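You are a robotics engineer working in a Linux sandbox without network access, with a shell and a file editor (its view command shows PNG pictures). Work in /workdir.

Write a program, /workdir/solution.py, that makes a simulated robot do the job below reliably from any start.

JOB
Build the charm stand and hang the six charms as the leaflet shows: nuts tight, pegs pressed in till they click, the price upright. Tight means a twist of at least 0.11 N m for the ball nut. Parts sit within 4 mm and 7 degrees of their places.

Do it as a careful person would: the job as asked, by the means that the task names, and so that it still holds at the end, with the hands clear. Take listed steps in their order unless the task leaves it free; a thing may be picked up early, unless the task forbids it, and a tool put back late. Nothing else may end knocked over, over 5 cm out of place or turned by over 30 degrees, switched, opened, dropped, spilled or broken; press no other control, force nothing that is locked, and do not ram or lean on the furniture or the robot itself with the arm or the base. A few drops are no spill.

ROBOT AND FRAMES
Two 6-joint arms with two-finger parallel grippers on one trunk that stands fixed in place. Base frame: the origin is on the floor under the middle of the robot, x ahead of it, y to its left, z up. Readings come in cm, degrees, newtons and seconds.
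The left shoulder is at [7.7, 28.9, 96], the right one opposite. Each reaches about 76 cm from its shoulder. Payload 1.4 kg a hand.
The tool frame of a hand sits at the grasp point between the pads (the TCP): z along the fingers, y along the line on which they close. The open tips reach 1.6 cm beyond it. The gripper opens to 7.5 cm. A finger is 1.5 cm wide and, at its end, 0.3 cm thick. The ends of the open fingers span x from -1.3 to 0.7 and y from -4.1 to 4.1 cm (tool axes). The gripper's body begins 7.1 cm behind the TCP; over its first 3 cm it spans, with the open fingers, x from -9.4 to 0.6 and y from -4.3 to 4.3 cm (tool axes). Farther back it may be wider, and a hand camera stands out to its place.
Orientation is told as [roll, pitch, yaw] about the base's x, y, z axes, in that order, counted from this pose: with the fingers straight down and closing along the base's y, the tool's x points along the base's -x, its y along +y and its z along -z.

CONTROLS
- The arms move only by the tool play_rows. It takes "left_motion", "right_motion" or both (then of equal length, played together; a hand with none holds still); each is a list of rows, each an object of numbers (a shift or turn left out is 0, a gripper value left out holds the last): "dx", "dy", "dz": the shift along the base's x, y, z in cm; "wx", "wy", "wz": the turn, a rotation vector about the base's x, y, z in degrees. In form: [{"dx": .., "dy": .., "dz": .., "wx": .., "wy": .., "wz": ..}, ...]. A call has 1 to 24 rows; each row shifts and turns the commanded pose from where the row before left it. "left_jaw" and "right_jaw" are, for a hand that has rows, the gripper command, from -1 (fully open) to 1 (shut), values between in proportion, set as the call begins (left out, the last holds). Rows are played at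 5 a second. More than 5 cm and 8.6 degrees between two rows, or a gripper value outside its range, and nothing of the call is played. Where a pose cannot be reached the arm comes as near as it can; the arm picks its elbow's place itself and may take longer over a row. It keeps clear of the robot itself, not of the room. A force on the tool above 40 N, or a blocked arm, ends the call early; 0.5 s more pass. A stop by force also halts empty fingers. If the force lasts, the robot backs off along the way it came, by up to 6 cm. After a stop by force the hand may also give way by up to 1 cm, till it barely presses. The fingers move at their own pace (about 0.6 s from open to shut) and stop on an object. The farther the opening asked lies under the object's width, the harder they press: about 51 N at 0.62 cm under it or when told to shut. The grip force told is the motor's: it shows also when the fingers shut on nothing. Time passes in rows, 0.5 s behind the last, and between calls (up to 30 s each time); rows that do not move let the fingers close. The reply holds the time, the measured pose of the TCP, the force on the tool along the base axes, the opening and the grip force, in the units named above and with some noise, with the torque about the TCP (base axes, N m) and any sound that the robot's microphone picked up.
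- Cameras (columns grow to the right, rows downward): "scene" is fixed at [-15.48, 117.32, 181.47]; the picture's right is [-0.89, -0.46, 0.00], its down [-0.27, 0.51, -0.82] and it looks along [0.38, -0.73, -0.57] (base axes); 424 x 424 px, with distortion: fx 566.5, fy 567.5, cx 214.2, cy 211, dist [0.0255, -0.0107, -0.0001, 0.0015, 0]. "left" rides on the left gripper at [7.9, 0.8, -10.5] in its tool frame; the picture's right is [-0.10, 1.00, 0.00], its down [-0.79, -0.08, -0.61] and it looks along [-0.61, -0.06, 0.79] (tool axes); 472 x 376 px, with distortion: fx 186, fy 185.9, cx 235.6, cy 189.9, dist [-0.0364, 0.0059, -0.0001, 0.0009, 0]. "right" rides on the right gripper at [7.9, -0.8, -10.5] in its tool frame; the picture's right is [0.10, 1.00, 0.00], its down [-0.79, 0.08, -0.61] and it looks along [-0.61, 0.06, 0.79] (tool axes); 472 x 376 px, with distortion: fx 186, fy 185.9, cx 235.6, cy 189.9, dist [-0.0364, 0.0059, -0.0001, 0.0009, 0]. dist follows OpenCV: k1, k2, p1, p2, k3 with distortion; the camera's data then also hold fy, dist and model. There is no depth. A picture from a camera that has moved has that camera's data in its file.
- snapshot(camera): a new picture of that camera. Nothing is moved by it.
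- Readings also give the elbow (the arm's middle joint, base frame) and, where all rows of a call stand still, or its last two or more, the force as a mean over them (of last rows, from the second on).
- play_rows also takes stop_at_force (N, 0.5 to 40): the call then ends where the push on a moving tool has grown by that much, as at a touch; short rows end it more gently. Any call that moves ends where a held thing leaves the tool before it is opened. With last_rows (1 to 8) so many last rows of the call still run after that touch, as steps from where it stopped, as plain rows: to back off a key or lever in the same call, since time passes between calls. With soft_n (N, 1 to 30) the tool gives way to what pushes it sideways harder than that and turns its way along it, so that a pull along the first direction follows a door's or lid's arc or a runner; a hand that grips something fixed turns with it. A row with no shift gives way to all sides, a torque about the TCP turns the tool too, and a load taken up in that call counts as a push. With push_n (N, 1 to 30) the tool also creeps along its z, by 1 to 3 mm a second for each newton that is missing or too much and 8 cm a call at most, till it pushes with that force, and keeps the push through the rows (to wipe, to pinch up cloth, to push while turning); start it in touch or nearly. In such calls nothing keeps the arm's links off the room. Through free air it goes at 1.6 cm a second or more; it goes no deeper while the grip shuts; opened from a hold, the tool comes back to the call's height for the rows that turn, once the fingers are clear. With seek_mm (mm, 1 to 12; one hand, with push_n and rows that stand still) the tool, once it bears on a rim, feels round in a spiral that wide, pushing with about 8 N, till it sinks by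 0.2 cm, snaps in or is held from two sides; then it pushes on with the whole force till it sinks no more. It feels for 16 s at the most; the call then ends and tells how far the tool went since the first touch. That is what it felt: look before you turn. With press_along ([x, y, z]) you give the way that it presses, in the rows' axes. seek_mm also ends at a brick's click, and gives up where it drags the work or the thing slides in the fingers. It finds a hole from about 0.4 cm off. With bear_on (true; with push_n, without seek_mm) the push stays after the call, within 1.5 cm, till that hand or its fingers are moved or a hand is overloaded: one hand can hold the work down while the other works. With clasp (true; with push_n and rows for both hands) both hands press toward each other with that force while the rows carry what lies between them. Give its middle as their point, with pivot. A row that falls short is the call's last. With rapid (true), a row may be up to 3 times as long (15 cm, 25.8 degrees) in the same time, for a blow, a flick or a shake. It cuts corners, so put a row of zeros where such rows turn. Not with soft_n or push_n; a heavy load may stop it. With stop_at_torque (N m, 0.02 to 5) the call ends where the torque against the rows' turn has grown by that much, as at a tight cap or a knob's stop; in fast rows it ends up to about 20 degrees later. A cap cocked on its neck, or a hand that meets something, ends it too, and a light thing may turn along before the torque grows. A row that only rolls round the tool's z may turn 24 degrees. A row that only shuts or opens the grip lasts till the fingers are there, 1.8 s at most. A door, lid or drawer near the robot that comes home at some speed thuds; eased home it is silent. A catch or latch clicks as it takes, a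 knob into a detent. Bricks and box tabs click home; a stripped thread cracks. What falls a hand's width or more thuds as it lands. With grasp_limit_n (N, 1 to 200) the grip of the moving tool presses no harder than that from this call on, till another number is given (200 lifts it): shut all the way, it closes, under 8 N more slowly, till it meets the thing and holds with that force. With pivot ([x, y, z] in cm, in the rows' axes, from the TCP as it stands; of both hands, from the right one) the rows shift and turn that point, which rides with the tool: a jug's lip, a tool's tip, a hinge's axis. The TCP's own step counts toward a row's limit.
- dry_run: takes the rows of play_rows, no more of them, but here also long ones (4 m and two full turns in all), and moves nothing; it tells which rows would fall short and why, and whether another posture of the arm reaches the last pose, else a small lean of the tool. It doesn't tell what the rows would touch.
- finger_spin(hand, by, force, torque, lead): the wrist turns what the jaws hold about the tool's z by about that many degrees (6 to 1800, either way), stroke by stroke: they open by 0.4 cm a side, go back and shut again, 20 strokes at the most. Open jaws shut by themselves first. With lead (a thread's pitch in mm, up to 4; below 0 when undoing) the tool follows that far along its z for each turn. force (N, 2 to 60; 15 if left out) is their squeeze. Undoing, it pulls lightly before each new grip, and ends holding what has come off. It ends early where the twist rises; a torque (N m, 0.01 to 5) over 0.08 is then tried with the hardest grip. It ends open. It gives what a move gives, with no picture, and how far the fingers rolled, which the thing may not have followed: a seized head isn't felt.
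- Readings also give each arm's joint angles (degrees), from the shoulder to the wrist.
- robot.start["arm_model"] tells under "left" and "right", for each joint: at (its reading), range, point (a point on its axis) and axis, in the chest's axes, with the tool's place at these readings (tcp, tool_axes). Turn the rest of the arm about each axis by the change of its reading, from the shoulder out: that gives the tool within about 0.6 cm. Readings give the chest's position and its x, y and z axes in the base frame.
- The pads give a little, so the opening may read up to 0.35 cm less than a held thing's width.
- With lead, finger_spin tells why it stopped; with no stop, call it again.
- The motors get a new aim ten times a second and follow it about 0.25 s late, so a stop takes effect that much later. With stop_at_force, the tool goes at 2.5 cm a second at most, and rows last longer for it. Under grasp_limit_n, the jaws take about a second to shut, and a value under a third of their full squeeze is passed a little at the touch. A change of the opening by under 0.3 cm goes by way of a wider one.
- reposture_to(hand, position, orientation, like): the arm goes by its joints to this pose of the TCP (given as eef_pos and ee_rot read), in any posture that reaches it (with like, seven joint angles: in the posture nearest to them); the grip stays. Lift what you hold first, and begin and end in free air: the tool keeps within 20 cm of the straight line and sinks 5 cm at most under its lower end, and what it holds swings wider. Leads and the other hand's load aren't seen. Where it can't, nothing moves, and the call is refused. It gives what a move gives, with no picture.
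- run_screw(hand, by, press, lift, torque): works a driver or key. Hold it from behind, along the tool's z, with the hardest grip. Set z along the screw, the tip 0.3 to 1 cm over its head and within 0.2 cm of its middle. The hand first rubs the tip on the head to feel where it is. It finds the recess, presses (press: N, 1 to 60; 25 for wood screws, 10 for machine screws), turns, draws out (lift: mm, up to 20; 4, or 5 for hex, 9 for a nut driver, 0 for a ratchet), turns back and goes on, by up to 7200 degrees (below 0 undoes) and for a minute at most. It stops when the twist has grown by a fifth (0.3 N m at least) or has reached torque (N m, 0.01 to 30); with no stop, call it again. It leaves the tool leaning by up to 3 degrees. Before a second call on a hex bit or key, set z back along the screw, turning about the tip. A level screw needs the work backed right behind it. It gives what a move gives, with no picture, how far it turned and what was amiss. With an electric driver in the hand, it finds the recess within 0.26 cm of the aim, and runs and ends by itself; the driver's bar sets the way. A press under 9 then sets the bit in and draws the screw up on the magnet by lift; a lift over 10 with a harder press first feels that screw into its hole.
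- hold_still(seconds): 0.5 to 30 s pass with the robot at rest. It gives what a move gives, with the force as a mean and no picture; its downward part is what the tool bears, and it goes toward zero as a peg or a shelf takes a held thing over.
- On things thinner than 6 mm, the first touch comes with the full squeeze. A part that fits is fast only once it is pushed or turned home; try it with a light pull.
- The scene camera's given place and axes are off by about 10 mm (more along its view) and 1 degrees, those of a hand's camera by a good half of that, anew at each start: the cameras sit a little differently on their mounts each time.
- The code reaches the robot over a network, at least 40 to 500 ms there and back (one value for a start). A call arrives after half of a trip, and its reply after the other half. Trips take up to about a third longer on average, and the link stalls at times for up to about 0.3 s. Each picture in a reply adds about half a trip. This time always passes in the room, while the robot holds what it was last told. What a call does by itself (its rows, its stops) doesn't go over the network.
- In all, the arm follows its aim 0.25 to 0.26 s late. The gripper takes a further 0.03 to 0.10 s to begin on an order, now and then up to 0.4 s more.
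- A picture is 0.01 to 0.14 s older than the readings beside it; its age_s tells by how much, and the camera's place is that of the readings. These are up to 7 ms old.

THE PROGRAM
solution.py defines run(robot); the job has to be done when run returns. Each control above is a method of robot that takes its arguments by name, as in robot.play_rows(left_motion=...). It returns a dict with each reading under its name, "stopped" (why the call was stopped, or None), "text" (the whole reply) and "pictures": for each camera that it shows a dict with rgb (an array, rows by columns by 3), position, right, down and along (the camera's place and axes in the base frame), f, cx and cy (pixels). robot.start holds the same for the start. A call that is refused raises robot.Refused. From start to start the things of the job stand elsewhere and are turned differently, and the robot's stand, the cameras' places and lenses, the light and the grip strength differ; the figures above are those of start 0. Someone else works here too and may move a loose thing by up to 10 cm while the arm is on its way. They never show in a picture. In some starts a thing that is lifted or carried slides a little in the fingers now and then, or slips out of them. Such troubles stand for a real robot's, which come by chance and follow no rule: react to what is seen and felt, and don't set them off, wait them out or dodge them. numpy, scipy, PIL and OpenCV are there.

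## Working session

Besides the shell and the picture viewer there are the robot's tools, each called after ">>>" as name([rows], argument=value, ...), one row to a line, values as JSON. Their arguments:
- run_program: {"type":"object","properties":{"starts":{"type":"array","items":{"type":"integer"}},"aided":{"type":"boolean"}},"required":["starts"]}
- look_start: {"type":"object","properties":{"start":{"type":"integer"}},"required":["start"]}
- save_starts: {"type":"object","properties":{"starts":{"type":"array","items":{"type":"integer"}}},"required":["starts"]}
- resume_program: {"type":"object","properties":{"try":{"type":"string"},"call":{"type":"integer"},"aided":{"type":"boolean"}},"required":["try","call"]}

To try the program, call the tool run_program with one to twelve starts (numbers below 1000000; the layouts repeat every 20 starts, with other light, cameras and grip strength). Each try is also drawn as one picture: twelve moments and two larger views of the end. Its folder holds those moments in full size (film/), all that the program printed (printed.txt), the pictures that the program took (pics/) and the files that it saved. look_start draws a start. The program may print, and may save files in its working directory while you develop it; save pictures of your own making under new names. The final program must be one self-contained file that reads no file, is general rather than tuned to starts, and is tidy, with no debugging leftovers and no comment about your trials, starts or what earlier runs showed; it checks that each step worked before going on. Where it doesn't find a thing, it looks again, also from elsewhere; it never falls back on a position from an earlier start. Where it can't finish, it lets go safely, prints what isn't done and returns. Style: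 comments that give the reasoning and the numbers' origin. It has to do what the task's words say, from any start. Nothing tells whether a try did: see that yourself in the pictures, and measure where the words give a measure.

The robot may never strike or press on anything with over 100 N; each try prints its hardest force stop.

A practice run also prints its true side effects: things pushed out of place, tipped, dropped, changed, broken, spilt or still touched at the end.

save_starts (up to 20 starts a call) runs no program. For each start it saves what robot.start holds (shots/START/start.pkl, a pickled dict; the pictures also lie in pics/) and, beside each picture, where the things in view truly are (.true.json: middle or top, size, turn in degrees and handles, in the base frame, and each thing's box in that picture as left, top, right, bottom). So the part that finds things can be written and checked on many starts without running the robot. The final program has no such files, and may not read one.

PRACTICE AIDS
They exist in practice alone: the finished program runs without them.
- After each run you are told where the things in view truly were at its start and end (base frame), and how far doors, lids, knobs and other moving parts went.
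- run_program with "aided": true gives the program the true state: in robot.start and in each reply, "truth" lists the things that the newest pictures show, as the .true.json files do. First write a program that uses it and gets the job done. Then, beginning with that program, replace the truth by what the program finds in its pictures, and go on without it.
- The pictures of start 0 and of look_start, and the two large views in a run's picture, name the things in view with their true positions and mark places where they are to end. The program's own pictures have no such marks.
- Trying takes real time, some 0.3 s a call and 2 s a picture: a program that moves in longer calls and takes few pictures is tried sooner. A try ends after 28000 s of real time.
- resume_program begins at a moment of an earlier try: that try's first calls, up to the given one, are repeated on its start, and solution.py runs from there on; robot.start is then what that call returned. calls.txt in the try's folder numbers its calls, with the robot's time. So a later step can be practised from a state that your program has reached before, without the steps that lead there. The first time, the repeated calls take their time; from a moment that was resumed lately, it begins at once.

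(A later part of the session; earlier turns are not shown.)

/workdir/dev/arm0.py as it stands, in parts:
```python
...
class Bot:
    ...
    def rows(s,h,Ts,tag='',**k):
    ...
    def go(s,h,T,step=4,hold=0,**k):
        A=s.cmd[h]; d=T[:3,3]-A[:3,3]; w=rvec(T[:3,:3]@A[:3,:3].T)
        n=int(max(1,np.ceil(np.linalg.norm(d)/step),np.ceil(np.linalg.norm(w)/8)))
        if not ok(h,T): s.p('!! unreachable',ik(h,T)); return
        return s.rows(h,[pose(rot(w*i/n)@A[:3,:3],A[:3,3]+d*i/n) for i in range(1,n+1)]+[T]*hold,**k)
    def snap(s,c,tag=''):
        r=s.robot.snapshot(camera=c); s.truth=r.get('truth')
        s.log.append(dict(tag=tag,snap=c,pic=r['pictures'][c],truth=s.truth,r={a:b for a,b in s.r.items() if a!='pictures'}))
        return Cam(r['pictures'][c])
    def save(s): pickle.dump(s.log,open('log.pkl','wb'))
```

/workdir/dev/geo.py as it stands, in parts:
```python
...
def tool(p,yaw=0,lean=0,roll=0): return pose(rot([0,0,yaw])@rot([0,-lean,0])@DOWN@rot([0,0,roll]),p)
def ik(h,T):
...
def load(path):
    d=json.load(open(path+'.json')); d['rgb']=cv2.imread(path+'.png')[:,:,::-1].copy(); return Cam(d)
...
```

```bash
cd /workdir; cat dev/geo.py dev/arm0.py dev/mont.py dev/meas.py dev/bundle.py solution.py
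```

```text
import numpy as np, json, pickle, cv2, math
from scipy.spatial.transform import Rotation as Rot
np.set_printoptions(precision=2,suppress=True,linewidth=170)
DOWN=np.diag([-1.,1,-1])
def rot(v): return Rot.from_rotvec(np.radians(np.asarray(v,float))).as_matrix()
def rvec(R): return Rot.from_matrix(R).as_rotvec(degrees=True)
def from_rpy(rpy): return Rot.from_euler('xyz',rpy,degrees=True).as_matrix()@DOWN
def pose(R,p):
    T=np.eye(4);T[:3,:3]=R;T[:3,3]=p;return T
def inv(T): return pose(T[:3,:3].T,-T[:3,:3].T@T[:3,3])
def app(T,P): return np.asarray(P,float)@T[:3,:3].T+T[:3,3]
def tool(p,yaw=0,lean=0,roll=0): return pose(rot([0,0,yaw])@rot([0,-lean,0])@DOWN@rot([0,0,roll]),p)
def ik(h,T):
    s=1 if h=='left' else -1
    x,z=T[:3,0],T[:3,2]
    W=T[:3,3]-16.63*z-4.4*x-[6,30*s,96]
    az=math.atan2(W[1],W[0]); u=np.array([math.cos(az),math.sin(az),0]); n=np.array([-u[1],u[0],0])
    phi=math.atan2(z@u,-z[2]); psi=math.asin(np.clip(z@n,-1,1))
    r=math.hypot(W[0],W[1])-2-7.4*math.sin(phi); hh=W[2]+7.4*math.cos(phi)
    D=math.hypot(r,hh); c=(D*D-26.4**2-25.224**2)/(2*26.4*25.224)
    e=math.acos(np.clip(c,-1,1))
    q2=math.atan2(r,hh)-math.atan2(25.224*math.sin(e),26.4+25.224*math.cos(e))
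    q2,q3,phi,psi,az=np.degrees([q2,e,phi,psi,az]); q3+=13.76
    R=rot([0,0,az])@rot([0,-phi,0])@rot([psi,0,0])@DOWN
    M=R.T@T[:3,:3]; roll=math.degrees(math.atan2(M[1,0],M[0,0]))
    return np.array([-s*az,q2,q3,180-phi-q2-q3,90+s*psi,-s*roll]),D
LO=np.array([-148,-88,2,-88,2,-118.]);HI=np.array([173,118,175,88,178,118.])
def ok(h,T,Dmax=50.8):
    q,D=ik(h,T); return D<Dmax and (q>LO+2).all() and (q<HI-2).all()
class Cam:
    def __init__(s,d):
        s.T=pose(Rot.from_matrix(np.array([d['right'],d['down'],d['along']]).T).as_matrix(),d['position'])
        s.K=np.array([[d['f'],0,d['cx']],[0,d['fy'],d['cy']],[0,0,1.]]); s.dist=np.array(d['dist'],float); s.rgb=d.get('rgb')
    def proj(s,P):
        Q=app(inv(s.T),np.atleast_2d(P)); return cv2.projectPoints(Q,np.zeros(3),np.zeros(3),s.K,s.dist)[0][:,0]
    def ray(s,uv):
        n=cv2.undistortPoints(np.array(uv,float).reshape(-1,1,2),s.K,s.dist)[:,0]
        return np.c_[n,np.ones(len(n))]@s.T[:3,:3].T
    def onz(s,uv,z):
        d=s.ray(uv); return s.T[:3,3]+d*((z-s.T[2,3])/d[:,2])[:,None]
def load(path):
    d=json.load(open(path+'.json')); d['rgb']=cv2.imread(path+'.png')[:,:,::-1].copy(); return Cam(d)
def tri(cams,uvs):
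    A=np.zeros((3,3));b=np.zeros(3)
    for c,uv in zip(cams,uvs):
        d=c.ray([uv])[0];d/=np.linalg.norm(d);M=np.eye(3)-np.outer(d,d);A+=M;b+=M@c.T[:3,3]
    return np.linalg.solve(A,b)
def fk(h,q):
    s=1 if h=='left' else -1
    az,q2,q3,q4,psi,roll=-s*q[0],q[1],q[2],q[3],s*(q[4]-90),-s*q[5]
    phi=180-q2-q3-q4; a,b,c=np.radians([q2,q2+q3-13.76,phi])
    r=2+26.4*math.sin(a)+25.224*math.sin(b)+7.4*math.sin(c); z=26.4*math.cos(a)+25.224*math.cos(b)-7.4*math.cos(c)
    Z=rot([0,0,az]); R=Z@rot([0,-phi,0])@rot([psi,0,0])@DOWN@rot([0,0,roll])
    return pose(R,Z@[r,0,z]+[6,30*s,96]+16.63*R[:,2]+4.4*R[:,0])
from geo import *
import time
class Bot:
    def __init__(s,robot):
        s.robot=robot; s.r=robot.start; s.log=[]; s.f=open('log.txt','w')
        s.cmd={h:s.read(h) for h in('left','right')}
    def p(s,*a): print(*a,file=s.f,flush=True)
    def read(s,h): return pose(from_rpy(s.r[h+'_ee_rot']),s.r[h+'_eef_pos'])
    def rows(s,h,Ts,tag='',**k):
        A=s.cmd[h]; rows=[]
        for T in Ts:
            d=T[:3,3]-A[:3,3]; w=rvec(T[:3,:3]@A[:3,:3].T); A=T
            rows.append(dict(dx=d[0],dy=d[1],dz=d[2],wx=w[0],wy=w[1],wz=w[2]))
        if 'jaw' in k: k[h+'_jaw']=k.pop('jaw')
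        s.r=r=s.robot.play_rows(**{h+'_motion':rows},**k)
        s.cmd[h]=T.copy(); M=s.read(h)
        s.p('GO',tag,h,T[:3,3],'t',r['clock'],r['stopped'],'eq',ik(h,M)[0]-ik(h,T)[0],'e',M[:3,3]-T[:3,3],'F',r[h+'_contact_force'],'w',r[h+'_gripper_width'])
        extra=[l for l in r['text'].split('\n') if not l.startswith(('clock','left','right','chest'))]
        if extra: s.p('   ',extra)
        s.log.append(dict(tag=tag,h=h,cmd=T.copy(),r={a:b for a,b in r.items() if a!='pictures'}))
        return r
    def go(s,h,T,step=4,hold=0,**k):
        A=s.cmd[h]; d=T[:3,3]-A[:3,3]; w=rvec(T[:3,:3]@A[:3,:3].T)
        n=int(max(1,np.ceil(np.linalg.norm(d)/step),np.ceil(np.linalg.norm(w)/8)))
        if not ok(h,T): s.p('!! unreachable',ik(h,T)); return
        return s.rows(h,[pose(rot(w*i/n)@A[:3,:3],A[:3,3]+d*i/n) for i in range(1,n+1)]+[T]*hold,**k)
    def snap(s,c,tag=''):
        r=s.robot.snapshot(camera=c); s.truth=r.get('truth')
        s.log.append(dict(tag=tag,snap=c,pic=r['pictures'][c],truth=s.truth,r={a:b for a,b in s.r.items() if a!='pictures'}))
        return Cam(r['pictures'][c])
    def save(s): pickle.dump(s.log,open('log.pkl','wb'))
#!/usr/bin/env python3
# usage: mont.py out scale cols files...   (hand pictures are turned upright)
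import sys,os
from PIL import Image,ImageDraw
out,sc,cols=sys.argv[1],float(sys.argv[2]),int(sys.argv[3]); fs=sys.argv[4:]
ims=[]
for f in fs:
    crop=None
    if ':' in f: f,c=f.split(':'); crop=tuple(map(int,c.split(',')))
    im=Image.open(f).convert('RGB')
    if ('left' in f or 'right' in f): im=im.rotate(180)
    if crop: im=im.crop(crop)
    im=im.resize((int(im.width*sc),int(im.height*sc)),Image.LANCZOS); ImageDraw.Draw(im).text((3,3),os.path.basename(f),fill=(255,255,0)); ims.append(im)
w=max(i.width for i in ims);h=max(i.height for i in ims)
W=Image.new('RGB',(w*cols,h*((len(ims)+cols-1)//cols)))
for i,im in enumerate(ims): W.paste(im,((i%cols)*w,(i//cols)*h))
W.save(out)
"""Dev: bundle fit of dimensions and cameras against the truth."""
import sys,os,pickle,json,glob
for f in ('10_geometry','20_shapes'): exec(open(f'/workdir/src/{f}.py').read())
np.set_printoptions(precision=2,suppress=True,linewidth=170)
WAL,OAK,BIR,WHI,TEA,BLK,STL=range(7)
D0=dict(hx=2.7,hy=14.2,hs=1.3,sx=-3.2,sw=.55,sl=6.2,ry=14.2,rr=.33,dy=4.5,dr=.3,pp=4.4,pr=.3,pz=1.2,
 kh=2.2,kx0=-3.,kx1=19.5,kw=14.5,pl=13.,pz0=2.2,hb=4.5,ch=2.,cl=23.,cw=11.,cx=0.,gh=1.2,gl=23.,gw=2.6,gx=0.,gp=4.06,
 p0=1.1,pin=.3,sh=.45,h0=3.3,h1=3.8,h2=4.5,h3=.45,pgz=1.85,st=.25)
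def shapes(d):
    S={}
    s=S['plinth']=Shape().box((-5,-16.2,0),(5,16.2,1.8),WAL).slot((d['sx'],0,1.8),d['sw'],d['sl'],WAL)
    for g in(1,-1): s.slot((d['hx'],g*d['hy'],1.8),d['hs'],d['hs'],WAL)
    s=S['rail']=Shape().box((-.9,-16,0),(.9,16,2.4),OAK)
    for g in(1,-1):
        s.bore(np.array([0,g*d['ry'],2.4]),Z,d['rr'],OAK).bore(np.array([0,g*d['dy'],2.4]),Z,d['dr'],OAK)
    for i in range(6): s.bore(np.array([-.9,(i-2.5)*d['pp'],d['pz']]),-X,d['pr'],OAK)
    # kit rack, origin under the price board
    s=S['kit']=Shape().box((d['kx0'],-d['kw']/2,0),(d['kx1'],d['kw']/2,d['kh']),BIR)
    s.box((-.25,-3,d['kh']),(.25,3,6.1),BLK).box((7.5,-6.2,d['kh']),(8.5,6.2,6.9),TEA)
    for y in(3.5,-3.5):
        s.box((15.6,y-.9,d['kh']),(17.4,y+.9,d['kh']+d['pl']),WHI).lathe((16.5,y,0),Z,[(d['kh']+d['pl'],d['st']),(18.15,d['st'])],STL)
    S['charms']=Shape().box((d['cx']-d['cl']/2,-d['cw']/2,0),(d['cx']+d['cl']/2,d['cw']/2,d['ch']),BIR)
    s=S['pegs']=Shape().box((d['gx']-d['gw']/2,-d['gl']/2,0),(d['gx']+d['gw']/2,d['gl']/2,d['gh']),BIR)
    for i in range(6):
        o=(3-d['p0'],(i-2.5)*d['gp'],d['pgz'])
        s.lathe(o,X,[(0,d['pin']),(d['p0']-.1,d['pin']),(d['p0'],d['pin']-.08)],WAL).lathe(o,X,[(-d['h0'],d['sh']),(0,d['sh'])],WAL)
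        s.lathe(o,X,[(d['p0']-6,d['h3']),(-d['h2'],.7),(-d['h1'],.7),(-d['h0'],d['sh'])],WAL)
    S['nut0']=S['nut1']=Shape().lathe((0,0,0),Z,[(1.1+1.3*math.sin(a),1.3*math.cos(a)) for a in np.radians(np.linspace(-57.8,67.4,8))],WAL)
    return S
def truth_poses(tr):
    G=lambda n:[t for t in tr if n in t['name']]
    F=lambda t:flat(*t['centre'][:2],t['yaw']+90)
    P=dict(plinth=F(G('plinth')[0]),rail=F(G('rail')[0]),nut0=F(G('nut')[0]),nut1=F(G('nut')[1]))
    p=np.array(G('price')[0]['centre']);q=np.mean([t['centre'] for t in G('post')],0)
    P['kit']=flat(p[0],p[1],math.degrees(math.atan2(q[1]-p[1],q[0]-p[0])))
    c=lambda n:np.array(G(n)[0]['centre']); m=np.mean([t['centre'] for t in tr if t['name'].endswith('charm')],0)
    d=c('house')+c('cloud')-c('flower')-c('tree'); P['charms']=flat(m[0],m[1],math.degrees(math.atan2(d[1],d[0])))
    P['pegs']=F(G('charm peg')[0])@pose([0,-10.15,0])
    return P
class Pic:
    def __init__(s,d,hand):
        s.T0=pose(d['position'],Rotation.from_matrix(np.array([d['right'],d['down'],d['along']]).T).as_matrix()); s.T=s.T0.copy()
        s.d=d; s.img=d['rgb'].astype(np.float32)/255; s.hand=hand
        g=cv2.GaussianBlur(s.img,(0,0),1.).max(2); m=(g<.3).astype(np.uint8); m[:165]=0
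        m=cv2.morphologyEx(m,cv2.MORPH_OPEN,np.ones((3,3)))
        env=np.zeros_like(m); cv2.fillPoly(env,[np.int32([[180,150],[200,170],[205,280],[265,280],[270,170],[290,150],[420,260],[400,376],[70,376],[55,260]])],1)
        s.mask=cv2.dilate(m*env,np.ones((7,7)))
    def proj(s,Q):
        d=s.d;x,y=Q[...,0]/np.maximum(Q[...,2],.1),Q[...,1]/np.maximum(Q[...,2],.1);r=np.minimum(x*x+y*y,4);k=d['dist'];f=1+k[0]*r+k[1]*r*r
        return np.stack([d['f']*(x*f+2*k[2]*x*y+k[3]*(r+2*x*x))+d['cx'],d['fy']*(y*f+k[2]*(r+2*y*y)+2*k[3]*x*y)+d['cy']],-1)
def visible(pic,S,P):
    out=[]
    for i,n in enumerate(P):
        E=S[n].edges(apply(inv(P[n]),pic.T[:3,3])); out.append(np.c_[apply(P[n],E[:,:3]),E[:,3:6]@P[n][:3,:3].T,E[:,6:9]@P[n][:3,:3].T,E[:,9:],np.full(len(E),i),np.arange(len(E))])
    E=np.vstack(out); Ti=inv(pic.T); Q=apply(Ti,E[:,:3]); uv=pic.proj(Q)
    t=(pic.proj(apply(Ti,E[:,:3]+.01*E[:,3:6]))-uv)*100; o=pic.proj(apply(Ti,E[:,:3]+.01*E[:,6:9]))-uv
    ln=np.linalg.norm(t,axis=1)*E[:,9]; n=unit(t[:,::-1]*[1,-1]); n*=np.sign((n*o).sum(1))[:,None]
    k=(Q[:,2]>2)&(uv>4).all(1)&(uv<[467,371]).all(1); k&=np.diff(np.floor(np.cumsum(np.minimum(ln,3))/3),prepend=0)>0
    k[k]=pic.mask[uv[k,1].astype(int),uv[k,0].astype(int)]==0
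    for nm in P:
        e=apply(inv(P[nm]),pic.T[:3,3])
        for pl,_,_ in S[nm].solids:
            i=np.nonzero(k)[0]; k[i]=~blocked(e,apply(inv(P[nm]),E[i,:3]),pl,-.02)
    return E[k],uv[k],n[k]
def samp(img,uv): return cv2.remap(img,uv[...,0].astype(np.float32),uv[...,1].astype(np.float32),cv2.INTER_LINEAR,borderMode=cv2.BORDER_REPLICATE)
def match(pic,E,uv,n,L,sig):
    t=np.arange(-L-2,L+3.); g=uv[:,None]+t[None,:,None]*n[:,None]; tt=n[:,None,::-1]*[1,-1]
    p=(samp(pic.img,g)+samp(pic.img,g+tt*.8)+samp(pic.img,g-tt*.8))/3
    G=p[:,2:]-p[:,:-2]; s=np.linalg.norm(G,axis=2); lum=G.sum(2)
    dark=((E[:,11]==HOLE)|((E[:,11]==OUTLINE)&np.isin(E[:,10],(WAL,BLK))))[:,None]; s=np.where(dark&(lum<0),0,s)
    a,b,c=s[:,:-2],s[:,1:-1],s[:,2:]; pk=(b>a)&(b>=c); pos=t[2:-2]+np.where(pk,(a-c)/np.minimum(2*(a-2*b+c),-1e-9),0)
    w=pk*b**2/(b**2+.07**2)*np.exp(-pos**2/2/sig**2); j=w.argmax(1); i=np.arange(len(j))
    return pos[i,j],w[i,j]
def coarse(pic,S,P):
    E,uv,n=visible(pic,S,P); k=(E[:,11]==OUTLINE)&np.isin(E[:,10],(WAL,OAK,BIR,TEA)); E,uv,n=E[k][::2],uv[k][::2],n[k][::2]
    if len(E)<20: return
    I=cv2.GaussianBlur(pic.img,(0,0),1); f=(I.max(2)-I.min(2))/(I.max(2)+.02)*(I.max(2)>.2)+.5*(I.max(2)<.3); f=np.clip(f,0,.5)
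    best=-9; Q=apply(inv(pic.T),E[:,:3]); sh=np.stack(np.meshgrid(np.arange(-24,25,2.),np.arange(-24,25,2.)),-1).reshape(-1,1,2)
    for rz in np.arange(-4,4.1,2):
      for rx in(-4,0,4):
        R=rot([rx,0,rz]); u=pic.proj(Q@R)
        sc=(samp(f,u+sh-2*n)-samp(f,u+sh+2*n)).mean(1); j=sc.argmax()
        if sc[j]>best: best=sc[j]; B=u+sh[j]
    for it in range(5):
        Q=apply(inv(pic.T),E[:,:3]); u=pic.proj(Q); J=np.stack([(pic.proj(Q@rot(w*.01))-u).ravel()*100 for w in np.eye(3)],1)
        pic.T=pic.T@pose(R=rot(np.linalg.lstsq(J,(B-u).ravel(),rcond=None)[0]))
def twist(d): return pose(d[:3],rot(d[3:]))
def camjac(pic,E,uv,n):
    Q=apply(inv(pic.T),E[:,:3]); return np.stack([((pic.proj(apply(inv(twist(w*.01)),Q))-uv)*n).sum(1)*100 for w in np.eye(6)],1)
def fitcam(pic,S,P,sigs=(6,4,3,2,1.5,1,1)):
    for sig in sigs:
        E,uv,n=visible(pic,S,P)
        if len(E)<30: return 0
        r,w=match(pic,E,uv,n,int(2.5*sig)+1,sig); J=camjac(pic,E,uv,n); W=w/sig**2/3
        e=np.r_[apply(inv(pic.T),pic.T0[:3,3]),rotvec(inv(pic.T)@pic.T0)]; Pi=np.diag(1/np.array([1,1,1,4,4,4.])**2)
        pic.T=pic.T@twist(np.linalg.solve(J.T@(J*W[:,None])+Pi,J.T@(W*r)+Pi@e))
    return w[E[:,11]==OUTLINE].mean()
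def draw(pic,S,P,sc=2):
    im=cv2.resize(pic.d['rgb'][:,:,::-1],None,fx=sc,fy=sc,interpolation=cv2.INTER_CUBIC); E,uv,n=visible(pic,S,P)
    for u,k in zip(uv,E[:,11]): cv2.circle(im,tuple(np.int32((u+.5)*sc*16-8)),10,[(0,255,0),(255,128,0),(0,255,255)][int(k)],-1,cv2.LINE_AA,4)
    return im[::-1,::-1]
exec(open('/workdir/dev/meas.py').read())
def tr(st): return json.load(open(f'/workdir/shots/{st}/pics/000_scene.true.json'))['things']
def loadpic(f):
    d=json.load(open(f[:-4]+'.json')); d['rgb']=cv2.imread(f)[:,:,::-1].copy(); return Pic(d,'left' if 'left' in f else 'right')
def bundle(sets,D,sigs,keys):
    for sig in sigs:
        S=shapes(D); Sp=[shapes({**D,k:D[k]+1e-4}) for k in keys]; nk=len(keys)
        H=np.eye(nk)/.5**2; g=np.zeros(nk); back=[]
        for pics,P,P0 in sets:
            names=list(P); no=3*len(names); n=nk+no+6*len(pics); A=np.zeros((n,n)); b=np.zeros(n)
            for i,nm in enumerate(names):
                w=1/np.array([.04,.04,.3] if nm!='pegs' else [.2,.1,1.5])**2
                if nm=='rail' and len(pics)<13: w/=100
                e=inv(P[nm])@P0[nm]; sl=slice(nk+3*i,nk+3*i+3); A[sl,sl]+=np.diag(w); b[sl]+=w*[e[0,3],e[1,3],heading(e)]
            for j,pic in enumerate(pics):
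                sl=slice(nk+no+6*j,nk+no+6*j+6); w=1/np.array([1,1,1,4,4,4.])**2; A[sl,sl]+=np.diag(w); b[sl]+=w*np.r_[apply(inv(pic.T),pic.T0[:3,3]),rotvec(inv(pic.T)@pic.T0)]
                E,uv,nn=visible(pic,S,P)
                if len(E)<30: pic.q=0; continue
                r,w=match(pic,E,uv,nn,int(2.5*sig)+1,sig); J=np.zeros((len(E),n)); J[:,sl]=camjac(pic,E,uv,nn); pic.q=w[E[:,11]==OUTLINE].mean()
                G=-J[:,sl][:,:3]@pic.T[:3,:3].T   # px per world cm
                for i,nm in enumerate(names):
                    m=E[:,12]==i
                    if not m.any(): continue
                    Gl=G[m]@P[nm][:3,:3]; pl=apply(inv(P[nm]),E[m,:3]); J[m,nk+3*i:nk+3*i+2]=Gl[:,:2]; J[m,nk+3*i+2]=np.radians(Gl[:,1]*pl[:,0]-Gl[:,0]*pl[:,1])
                    eye=apply(inv(P[nm]),pic.T[:3,3]); idx=E[m,13].astype(int); n0=len(S[nm].edges(eye))
                    for k in range(nk):
                        s2=Sp[k][nm]
                        if s2.sharp.shape==S[nm].sharp.shape and np.array_equal(s2.sharp,S[nm].sharp): continue
                        E2=s2.edges(eye)
                        if len(E2)==n0:
                            dp=(E2[idx,:3]-pl)*1e4
                            if np.abs(dp).max()<20: J[m,k]=(dp*Gl).sum(1)
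                W=w/sig**2/3*np.where(E[:,11]==CREASE,.5,1); A+=J.T@(J*W[:,None]); b+=J.T@(W*r)
            Ai=np.linalg.inv(A[nk:,nk:]); B=A[:nk,nk:]; H+=A[:nk,:nk]-B@Ai@B.T; g+=b[:nk]-B@Ai@b[nk:]; back.append((Ai,B,b[nk:]))
        x=np.linalg.solve(H,g)
        for k,v in zip(keys,x): D[k]+=v
        for (pics,P,P0),(Ai,B,b) in zip(sets,back):
            y=Ai@(b-B.T@x); no=3*len(P)
            for i,nm in enumerate(P): P[nm]=P[nm]@flat(*y[3*i:3*i+3],0)
            for j,pic in enumerate(pics): pic.T=pic.T@twist(y[no+6*j:no+6*j+6])
        print(sig,'q',np.mean([p.q for s in sets for p in s[0]]).round(3),flush=True)
    print({k:(round(float(D[k]),2)) for k in keys})
if __name__=='__main__':
    D=dict(D0); S=shapes(D); sets=[]
    for st in (0,4,9,12,2,15,11,5):
        L=[e for e in pickle.load(open(f'/workdir/runs/008_start{st}/log.pkl','rb')) if 'snap' in e]; P=truth_poses(tr(st)); pics=[]
        for e in L:
            pic=Pic(e['pic'],e['snap']); pic.r=e['r']; pic.st=st; coarse(pic,S,P); pic.q=fitcam(pic,S,P)
            if pic.q>.45: pics.append(pic)
        sets.append((pics,P,dict(P)))
    P=truth_poses(tr(14)); P['rail']=flat(31.4,-.4,-4); pics=[]
    for f in sorted(glob.glob('/workdir/runs/006_start14/pics/*t.png'))[2:]:
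        pic=loadpic(f); pic.st=14; coarse(pic,S,P); pic.q=fitcam(pic,S,P); pics.append(pic)
    sets.append((pics,P,dict(P)))
    print([len(s[0]) for s in sets])
    bundle(sets[:3]+sets[-1:],D,(5,4,3,3,2,2,1.5,1.5),list(D))
    pickle.dump((sets,D),open('/tmp/bundle.pkl','wb'))
    S=shapes(D); ims=[draw(sets[-1][0][i],S,sets[-1][1])[260:] for i in (0,3,4,7,9)]+[draw(sets[2][0][-3],S,sets[2][1])[260:]]
    cv2.imwrite('/workdir/v/a.png',np.vstack([np.hstack(ims[i:i+2]) for i in range(0,6,2)]))
import sys; sys.path.insert(0,'/workdir/dev')
from arm0 import *
def run(robot):
    b=Bot(robot); rng=np.random.default_rng(int(abs(robot.start['left_eef_pos'][1])*100))
    b.go('left',tool([30,22,104],-10,25),hold=2)
    b.go('right',tool([30,-22,104],5,25),hold=2)
    b.snap('left','over'); b.snap('right','over')
    b.go('right',tool([27,-36,104],-35,25),hold=2); b.snap('right','over2')
    tr=robot.start['truth']; pl=np.array(tr[0]['centre'])
    for h,o,sg in(('right','left',-1),('left','right',1)):
        b.go(o,tool([25,-sg*40,104],0,20))
        n=0
        for k in range(3000):
            p=np.array([rng.uniform(35,62),sg*rng.uniform(-12,35),rng.uniform(86,101)])
            if p[1]>pl[1]+10 and p[0]>42: p[2]=rng.uniform(99,102)
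            if p[0]>pl[0]+2: continue
            d=pl-p; T=tool(p,rng.uniform(-50,50),rng.uniform(5,60),rng.uniform(-20,20))
            if not ok(h,T,50): continue
            c=T[:3,:3].T@(pl-p)-[7.9,0,-10.5]; c/=np.linalg.norm(c)
            if c@[-.35,0,.937]<.88: continue
            U=b.cmd[h].copy(); U[2,3]=max(U[2,3],100)
            if not ok(h,U,51.3) or not ok(h,pose(T[:3,:3],[p[0],p[1],100]),51): continue
            b.rows(h,[pose(U[:3,:3],b.cmd[h][:3,3]+(U[:3,3]-b.cmd[h][:3,3])*i/4) for i in (1,2,3,4)])
            b.go(h,pose(T[:3,:3],[p[0],p[1],100])); b.go(h,T,hold=2); b.snap(h,'cal'); n+=1
            if n==9: break
        b.go(h,pose(T[:3,:3],[p[0],p[1],100]))
    b.save()
```

View /workdir/start0/pics/000_scene.png

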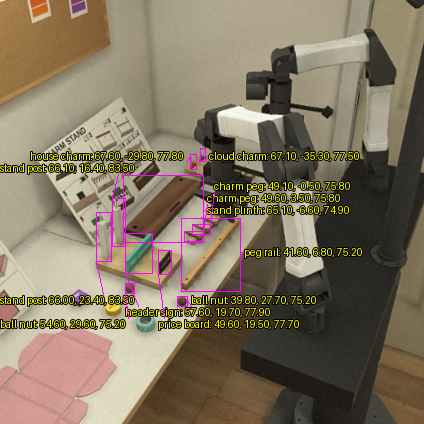

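```bash
cd /workdir; ls runs/006_start14/pics runs/006_start17/pics runs/006_start1/pics runs/006_start13/pics runs/005_start14/pics runs/008_start0/pics| grep -v json; ls v; python3 -c "
import json
d=json.load(open('shots/0/pics/000_scene.true.json'))
for t in d['things']: print({k:v for k,v in t.items() if k!='box'})
print([k for k in d])
"
```

```text
runs/005_start14/pics:
000_left.png
000_right.png
000_scene.png
006_right.png
008_right.png
010_right.png
011_right.png
013_right.png
015_right.png
017_right.png
019_right.png
022_right.png
024_right.png
026_right.png
029_right.png

runs/006_start1/pics:
000_left.png
000_right.png
000_scene.png
006_right.png
011_right.png
016_right.png
021_right.png
026_right.png
030_right.png
033_right.png
039_right.png
044_right.png
050_left.png
055_left.png

runs/006_start13/pics:
000_left.png
000_right.png
000_scene.png
006_right.png
010_right.png
015_right.png
020_right.png
025_right.png
029_right.png
032_right.png
037_right.png
042_right.png
048_left.png
053_left.png

runs/006_start14/pics:
000_left.png
000_right.png
000_scene.png
006_right.png
010_right.png
015_right.png
021_right.png
026_right.png
029_right.png
033_right.png
038_right.png
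043_right.png
049_left.png
054_left.png

runs/006_start17/pics:
000_left.png
000_right.png
000_scene.png
006_right.png
011_right.png
016_right.png
021_right.png
026_right.png
031_right.png
036_right.png
041_right.png
046_right.png
052_left.png
057_left.png

runs/008_start0/pics:
000_left.png
000_right.png
000_scene.png
003_left.png
004_right.png
007_right.png
013_right.png
018_right.png
023_right.png
028_right.png
033_right.png
038_right.png
042_right.png
047_right.png
052_right.png
060_left.png
065_left.png
070_left.png
075_left.png
080_left.png
084_left.png
089_left.png
094_left.png
099_left.png
a.png
scenes0.png
scenes1.png
{'name': 'stand plinth', 'centre': [65.1, -6.6, 74.9], 'size': [32.4, 10.0, 1.8], 'yaw': -89.0, 'tilt': 0, 'foot_top_z': [74.0, 75.8]}
{'name': 'stand post', 'centre': [66.0, 23.4, 83.5], 'size': [1.8, 1.8, 17.4], 'yaw': -89.0, 'tilt': 0, 'foot_top_z': [74.7, 92.2]}
{'name': 'stand post', 'centre': [66.1, 16.4, 83.5], 'size': [1.8, 1.8, 17.4], 'yaw': -89.0, 'tilt': 0, 'foot_top_z': [74.7, 92.2]}
{'name': 'peg rail', 'centre': [41.6, 6.8, 75.2], 'size': [32.0, 2.4, 1.8], 'yaw': -91.0, 'tilt': 90, 'foot_top_z': [74.0, 76.4]}
{'name': 'star charm', 'centre': [58.1, -34.5, 77.8], 'size': [3.2, 0.8, 6.3], 'yaw': -95.0, 'tilt': 0, 'foot_top_z': [74.7, 81.0]}
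{'name': 'flower charm', 'centre': [49.7, -28.1, 77.9], 'size': [3.2, 0.8, 6.3], 'yaw': -95.0, 'tilt': 0, 'foot_top_z': [74.7, 81.0]}
{'name': 'cloud charm', 'centre': [67.1, -35.3, 77.5], 'size': [3.2, 0.8, 5.5], 'yaw': -95.0, 'tilt': 0, 'foot_top_z': [74.7, 80.2]}
{'name': 'butterfly charm', 'centre': [58.6, -29.0, 77.8], 'size': [3.2, 0.8, 6.2], 'yaw': -95.0, 'tilt': 0, 'foot_top_z': [74.7, 80.9]}
{'name': 'tree charm', 'centre': [49.2, -33.7, 77.8], 'size': [3.2, 0.8, 6.2], 'yaw': -95.0, 'tilt': 0, 'foot_top_z': [74.7, 80.9]}
{'name': 'house charm', 'centre': [67.6, -29.8, 77.8], 'size': [3.2, 0.8, 6.2], 'yaw': -95.0, 'tilt': 0, 'foot_top_z': [74.7, 80.9]}
{'name': 'header sign', 'centre': [57.6, 19.7, 77.9], 'size': [12.4, 1.0, 6.0], 'yaw': -89.0, 'tilt': 0, 'foot_top_z': [74.9, 80.9]}
{'name': 'price board', 'centre': [49.6, 19.5, 77.7], 'size': [6.0, 0.5, 4.8], 'yaw': -89.0, 'tilt': 0, 'foot_top_z': [75.3, 80.1]}
{'name': 'ball nut', 'centre': [39.8, 27.7, 75.2], 'size': [2.6, 2.6, 2.3], 'yaw': 30.0, 'tilt': 0, 'foot_top_z': [74.0, 76.3]}
{'name': 'ball nut', 'centre': [54.6, 29.6, 75.2], 'size': [2.6, 2.6, 2.3], 'yaw': 90.0, 'tilt': 0, 'foot_top_z': [74.0, 76.3]}
{'name': 'charm peg', 'centre': [49.6, 3.5, 75.8], 'size': [1.4, 1.4, 6.0], 'yaw': -97.0, 'tilt': 90, 'foot_top_z': [75.0, 76.7]}
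{'name': 'charm peg', 'centre': [49.1, -0.5, 75.8], 'size': [1.4, 1.4, 6.0], 'yaw': -97.0, 'tilt': 90, 'foot_top_z': [75.0, 76.7]}
['time_s', 'things']
```

```bash
cd /workdir; python3 dev/mont.py v/a.png 1.3 3 runs/006_start14/pics/0{06,10,15,21,26,29,33,38,43}_right.png; python3 dev/mont.py v/b.png 2 2 runs/005_start14/pics/0{13,17,22,26}_right.png
```

```text
(no output)
```

View /workdir/v/a.png

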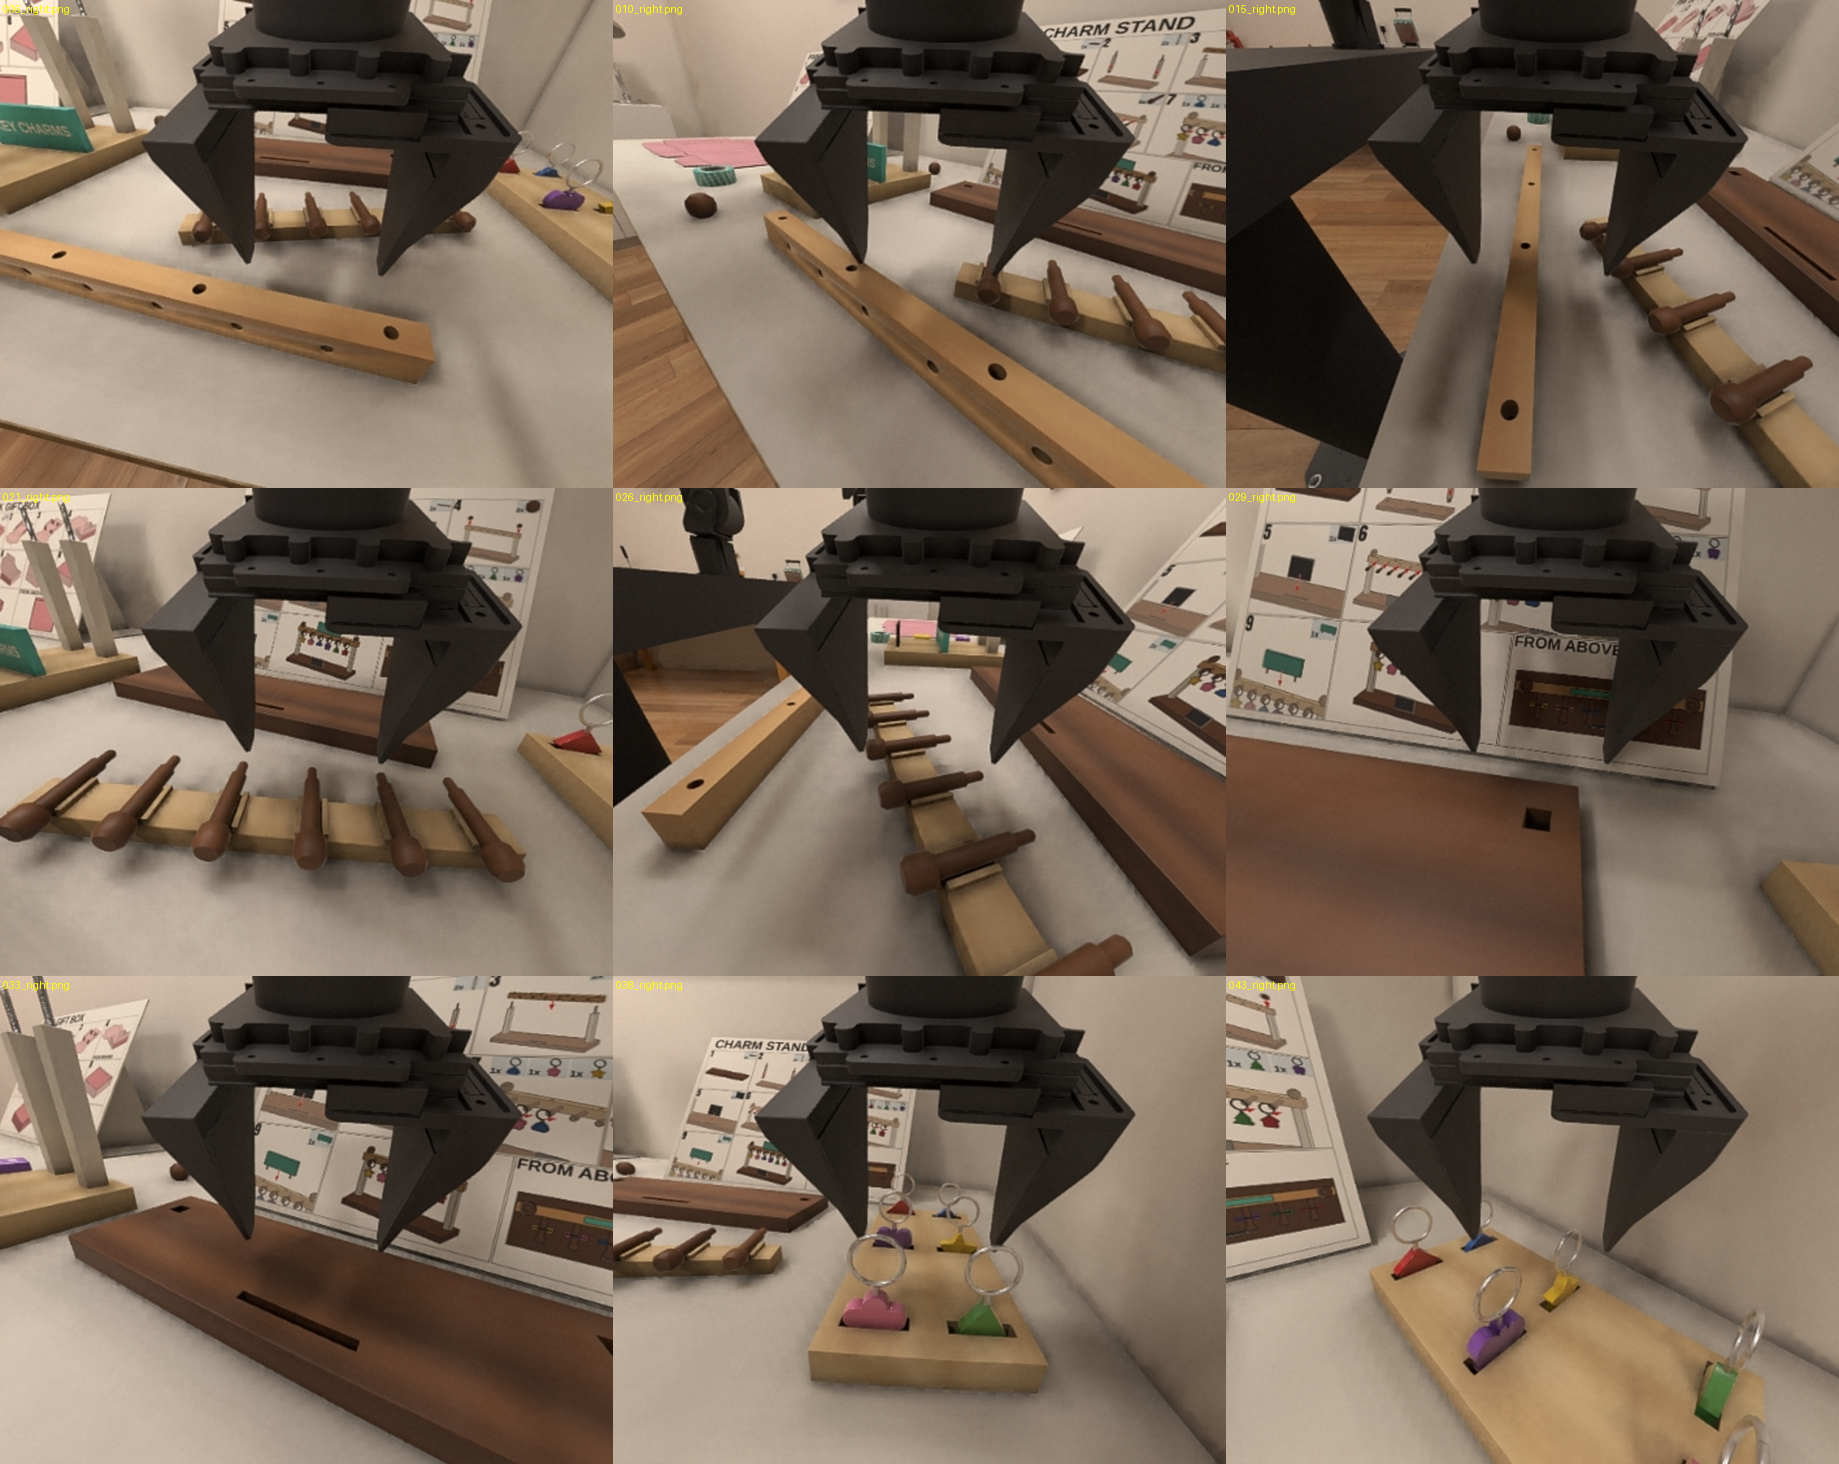

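View /workdir/v/b.png

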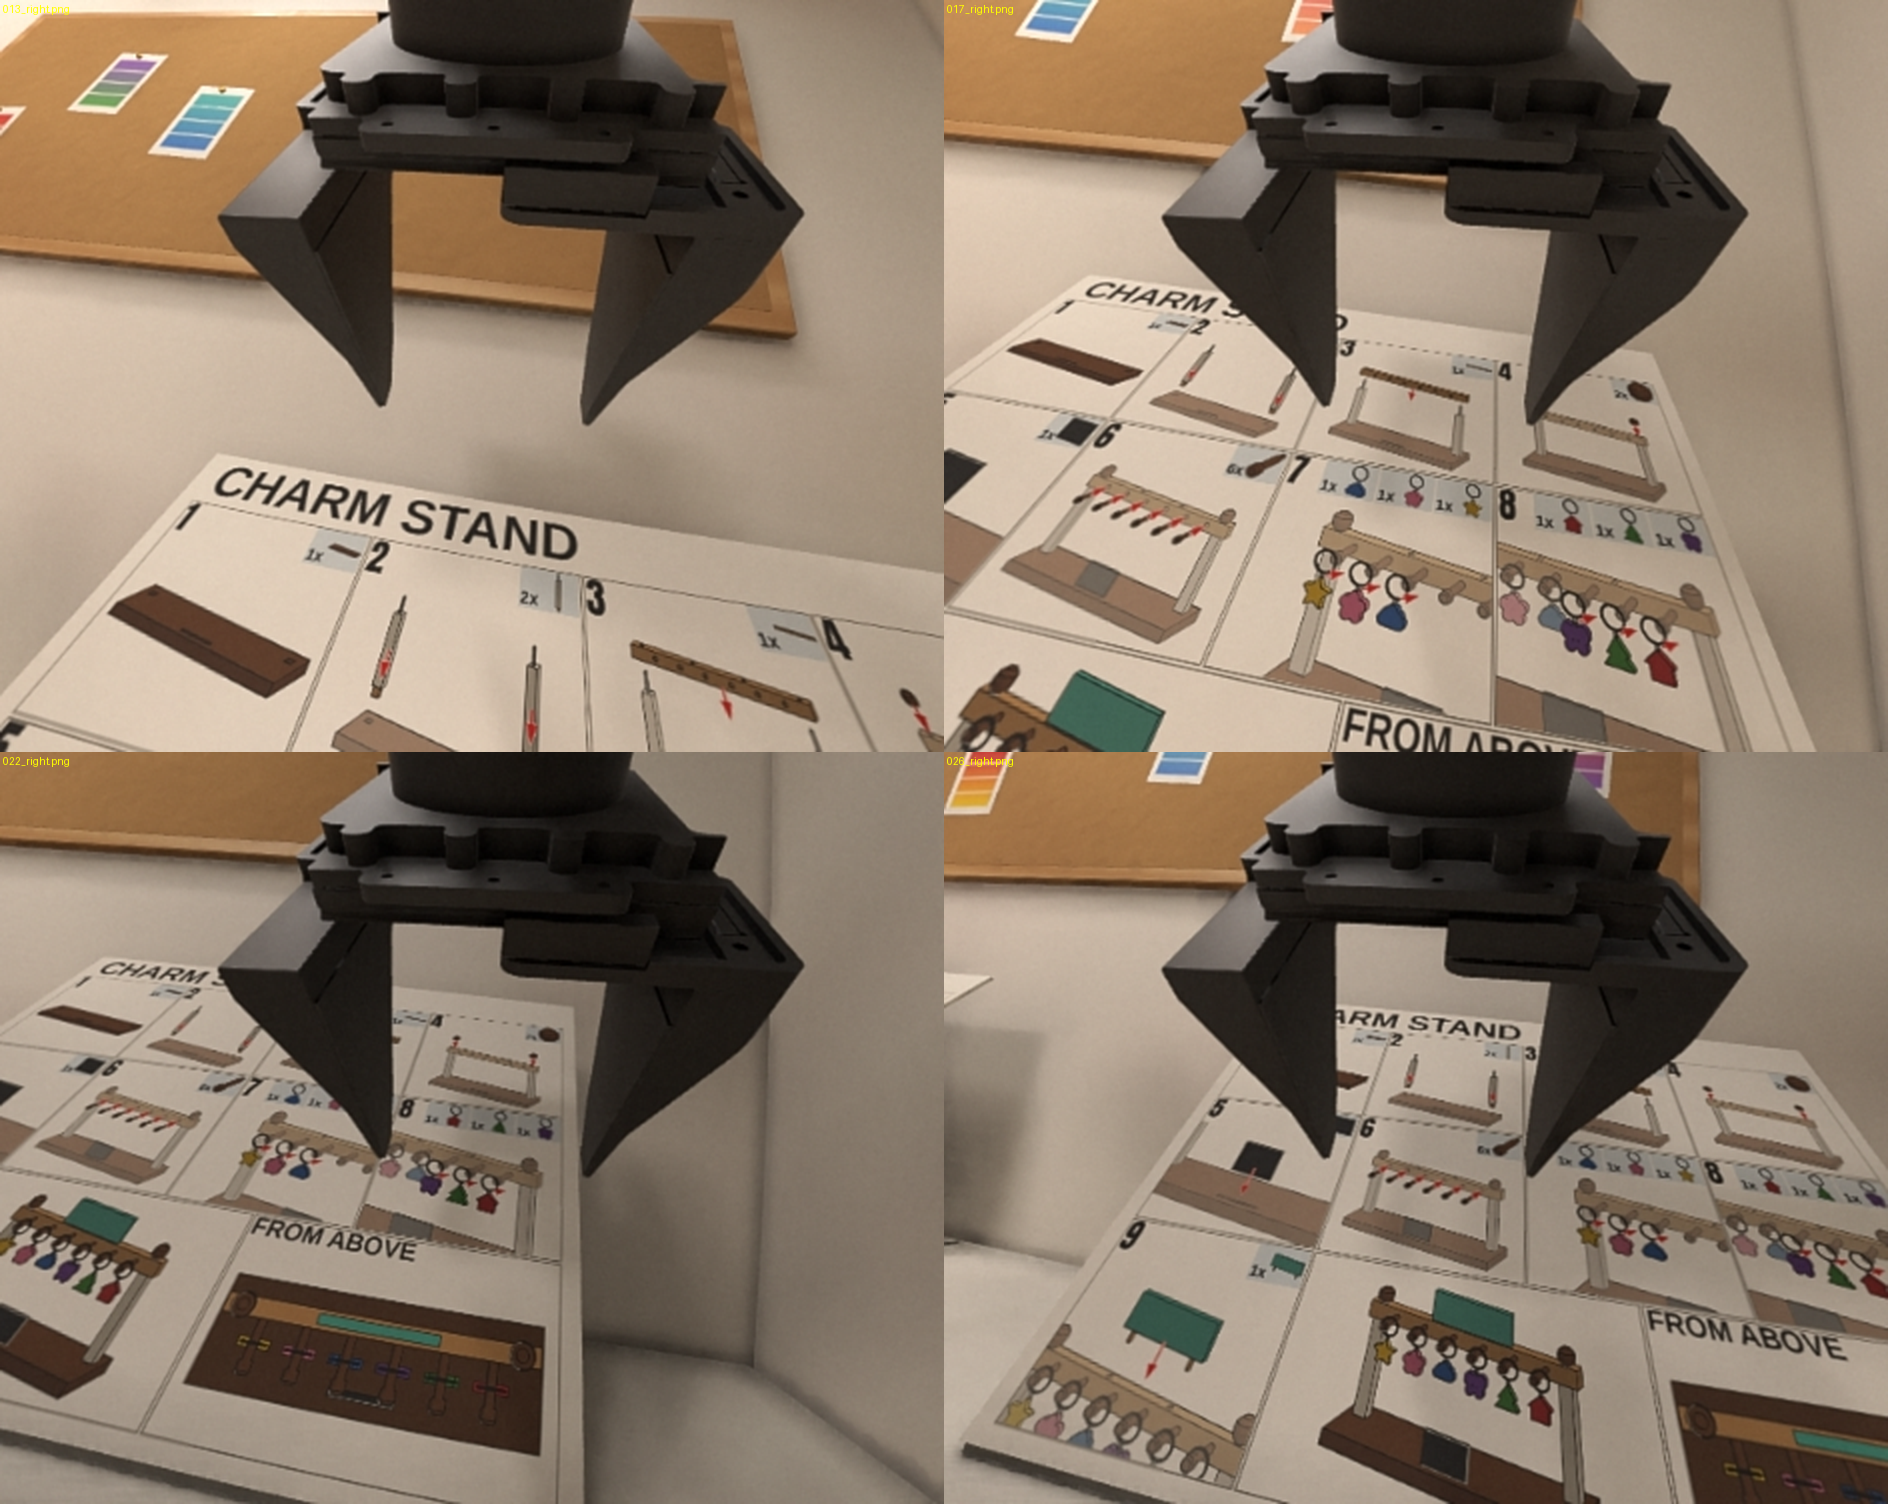

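```bash
cd /workdir; cat > solution.py <<'EOF'
import sys; sys.path.insert(0,'/workdir/dev')
from arm0 import *
def run(robot):
    b=Bot(robot)
    b.go('left',tool([30,35,100],0,10),hold=1)
    b.go('right',tool([30,-30,100],0,10),hold=1)
    # own pictures at several openings, against the wall above the table
    for h,s in(('left',1),('right',-1)):
        b.go(h,tool([42,s*30,104],-40,35),hold=1)
        for j in(-1,-.5,0,.5,1):
            b.rows(h,[b.cmd[h]]*4,jaw=j); b.snap(h,'own')
        b.rows(h,[b.cmd[h]]*3,jaw=-1)
    b.go('right',tool([38,-30,106],0,10),hold=1)
    b.go('left',tool([38,25,106],-40,40),hold=1)
    b.go('left',tool([38,8,108],-85,55),hold=2)
    for yaw,lean,roll,p in((0,0,0,[38,-14,100]),(0,40,0,[42,-12,102]),(45,0,0,[38,-14,100]),(90,0,0,[38,-16,100]),(90,50,0,[38,-10,102]),(0,20,-45,[38,-14,100]),(0,20,-90,[38,-14,100])):
        b.go('right',tool(p,yaw,lean,roll),hold=2,jaw=-1); b.snap('left','other')
        b.rows('right',[b.cmd['right']]*4,jaw=1); b.snap('left','other')
    b.save()
EOF
python3 - <<'EOF'
import sys; sys.path.insert(0,'/workdir/dev')
from geo import *
for yaw,lean,roll,p in((0,0,0,[38,-14,100]),(0,40,0,[42,-12,102]),(45,0,0,[38,-14,100]),(90,0,0,[38,-16,100]),(90,50,0,[38,-10,102]),(0,20,-45,[38,-14,100]),(0,20,-90,[38,-14,100])): print(ik('right',tool(p,yaw,lean,roll)))
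print(ik('left',tool([38,8,108],-85,55)),ik('left',tool([42,30,104],-40,35)),ik('right',tool([42,-30,104],-40,35)))
EOF
```

```text
(array([23.73, 29.64, 62.5 , 87.87, 90.  , 23.73]), 47.02760624545945)
(array([ 32.11,   5.18,  95.61,  43.81, 109.98,  25.68]), 39.01386414358039)
(array([ 28.56,  30.25,  61.56,  88.19,  90.  , -16.44]), 47.19979596488832)
(array([ 29.9 ,  22.13,  73.49,  84.39,  90.  , -60.1 ]), 44.77264140592154)
(array([ 17.5 ,   8.38,  93.31,  58.59,  43.06, -63.87]), 39.68249897584959)
(array([ 33.17,  12.3 ,  86.96,  63.79, 100.79, -13.44]), 41.449506830636224)
(array([ 37.79,   8.79,  93.5 ,  61.67, 102.1 , -53.92]), 39.62863022130929)
(array([ 19.42,   5.36,  86.43,  57.64,  41.77, -51.63]), 41.592238979447565) (array([ -6.91,   3.62,  89.92,  60.9 ,  65.23, -41.21]), 40.64222823667507) (array([  6.91,   3.62,  89.92,  60.9 , 114.77,  41.21]), 40.64222823667507)
```

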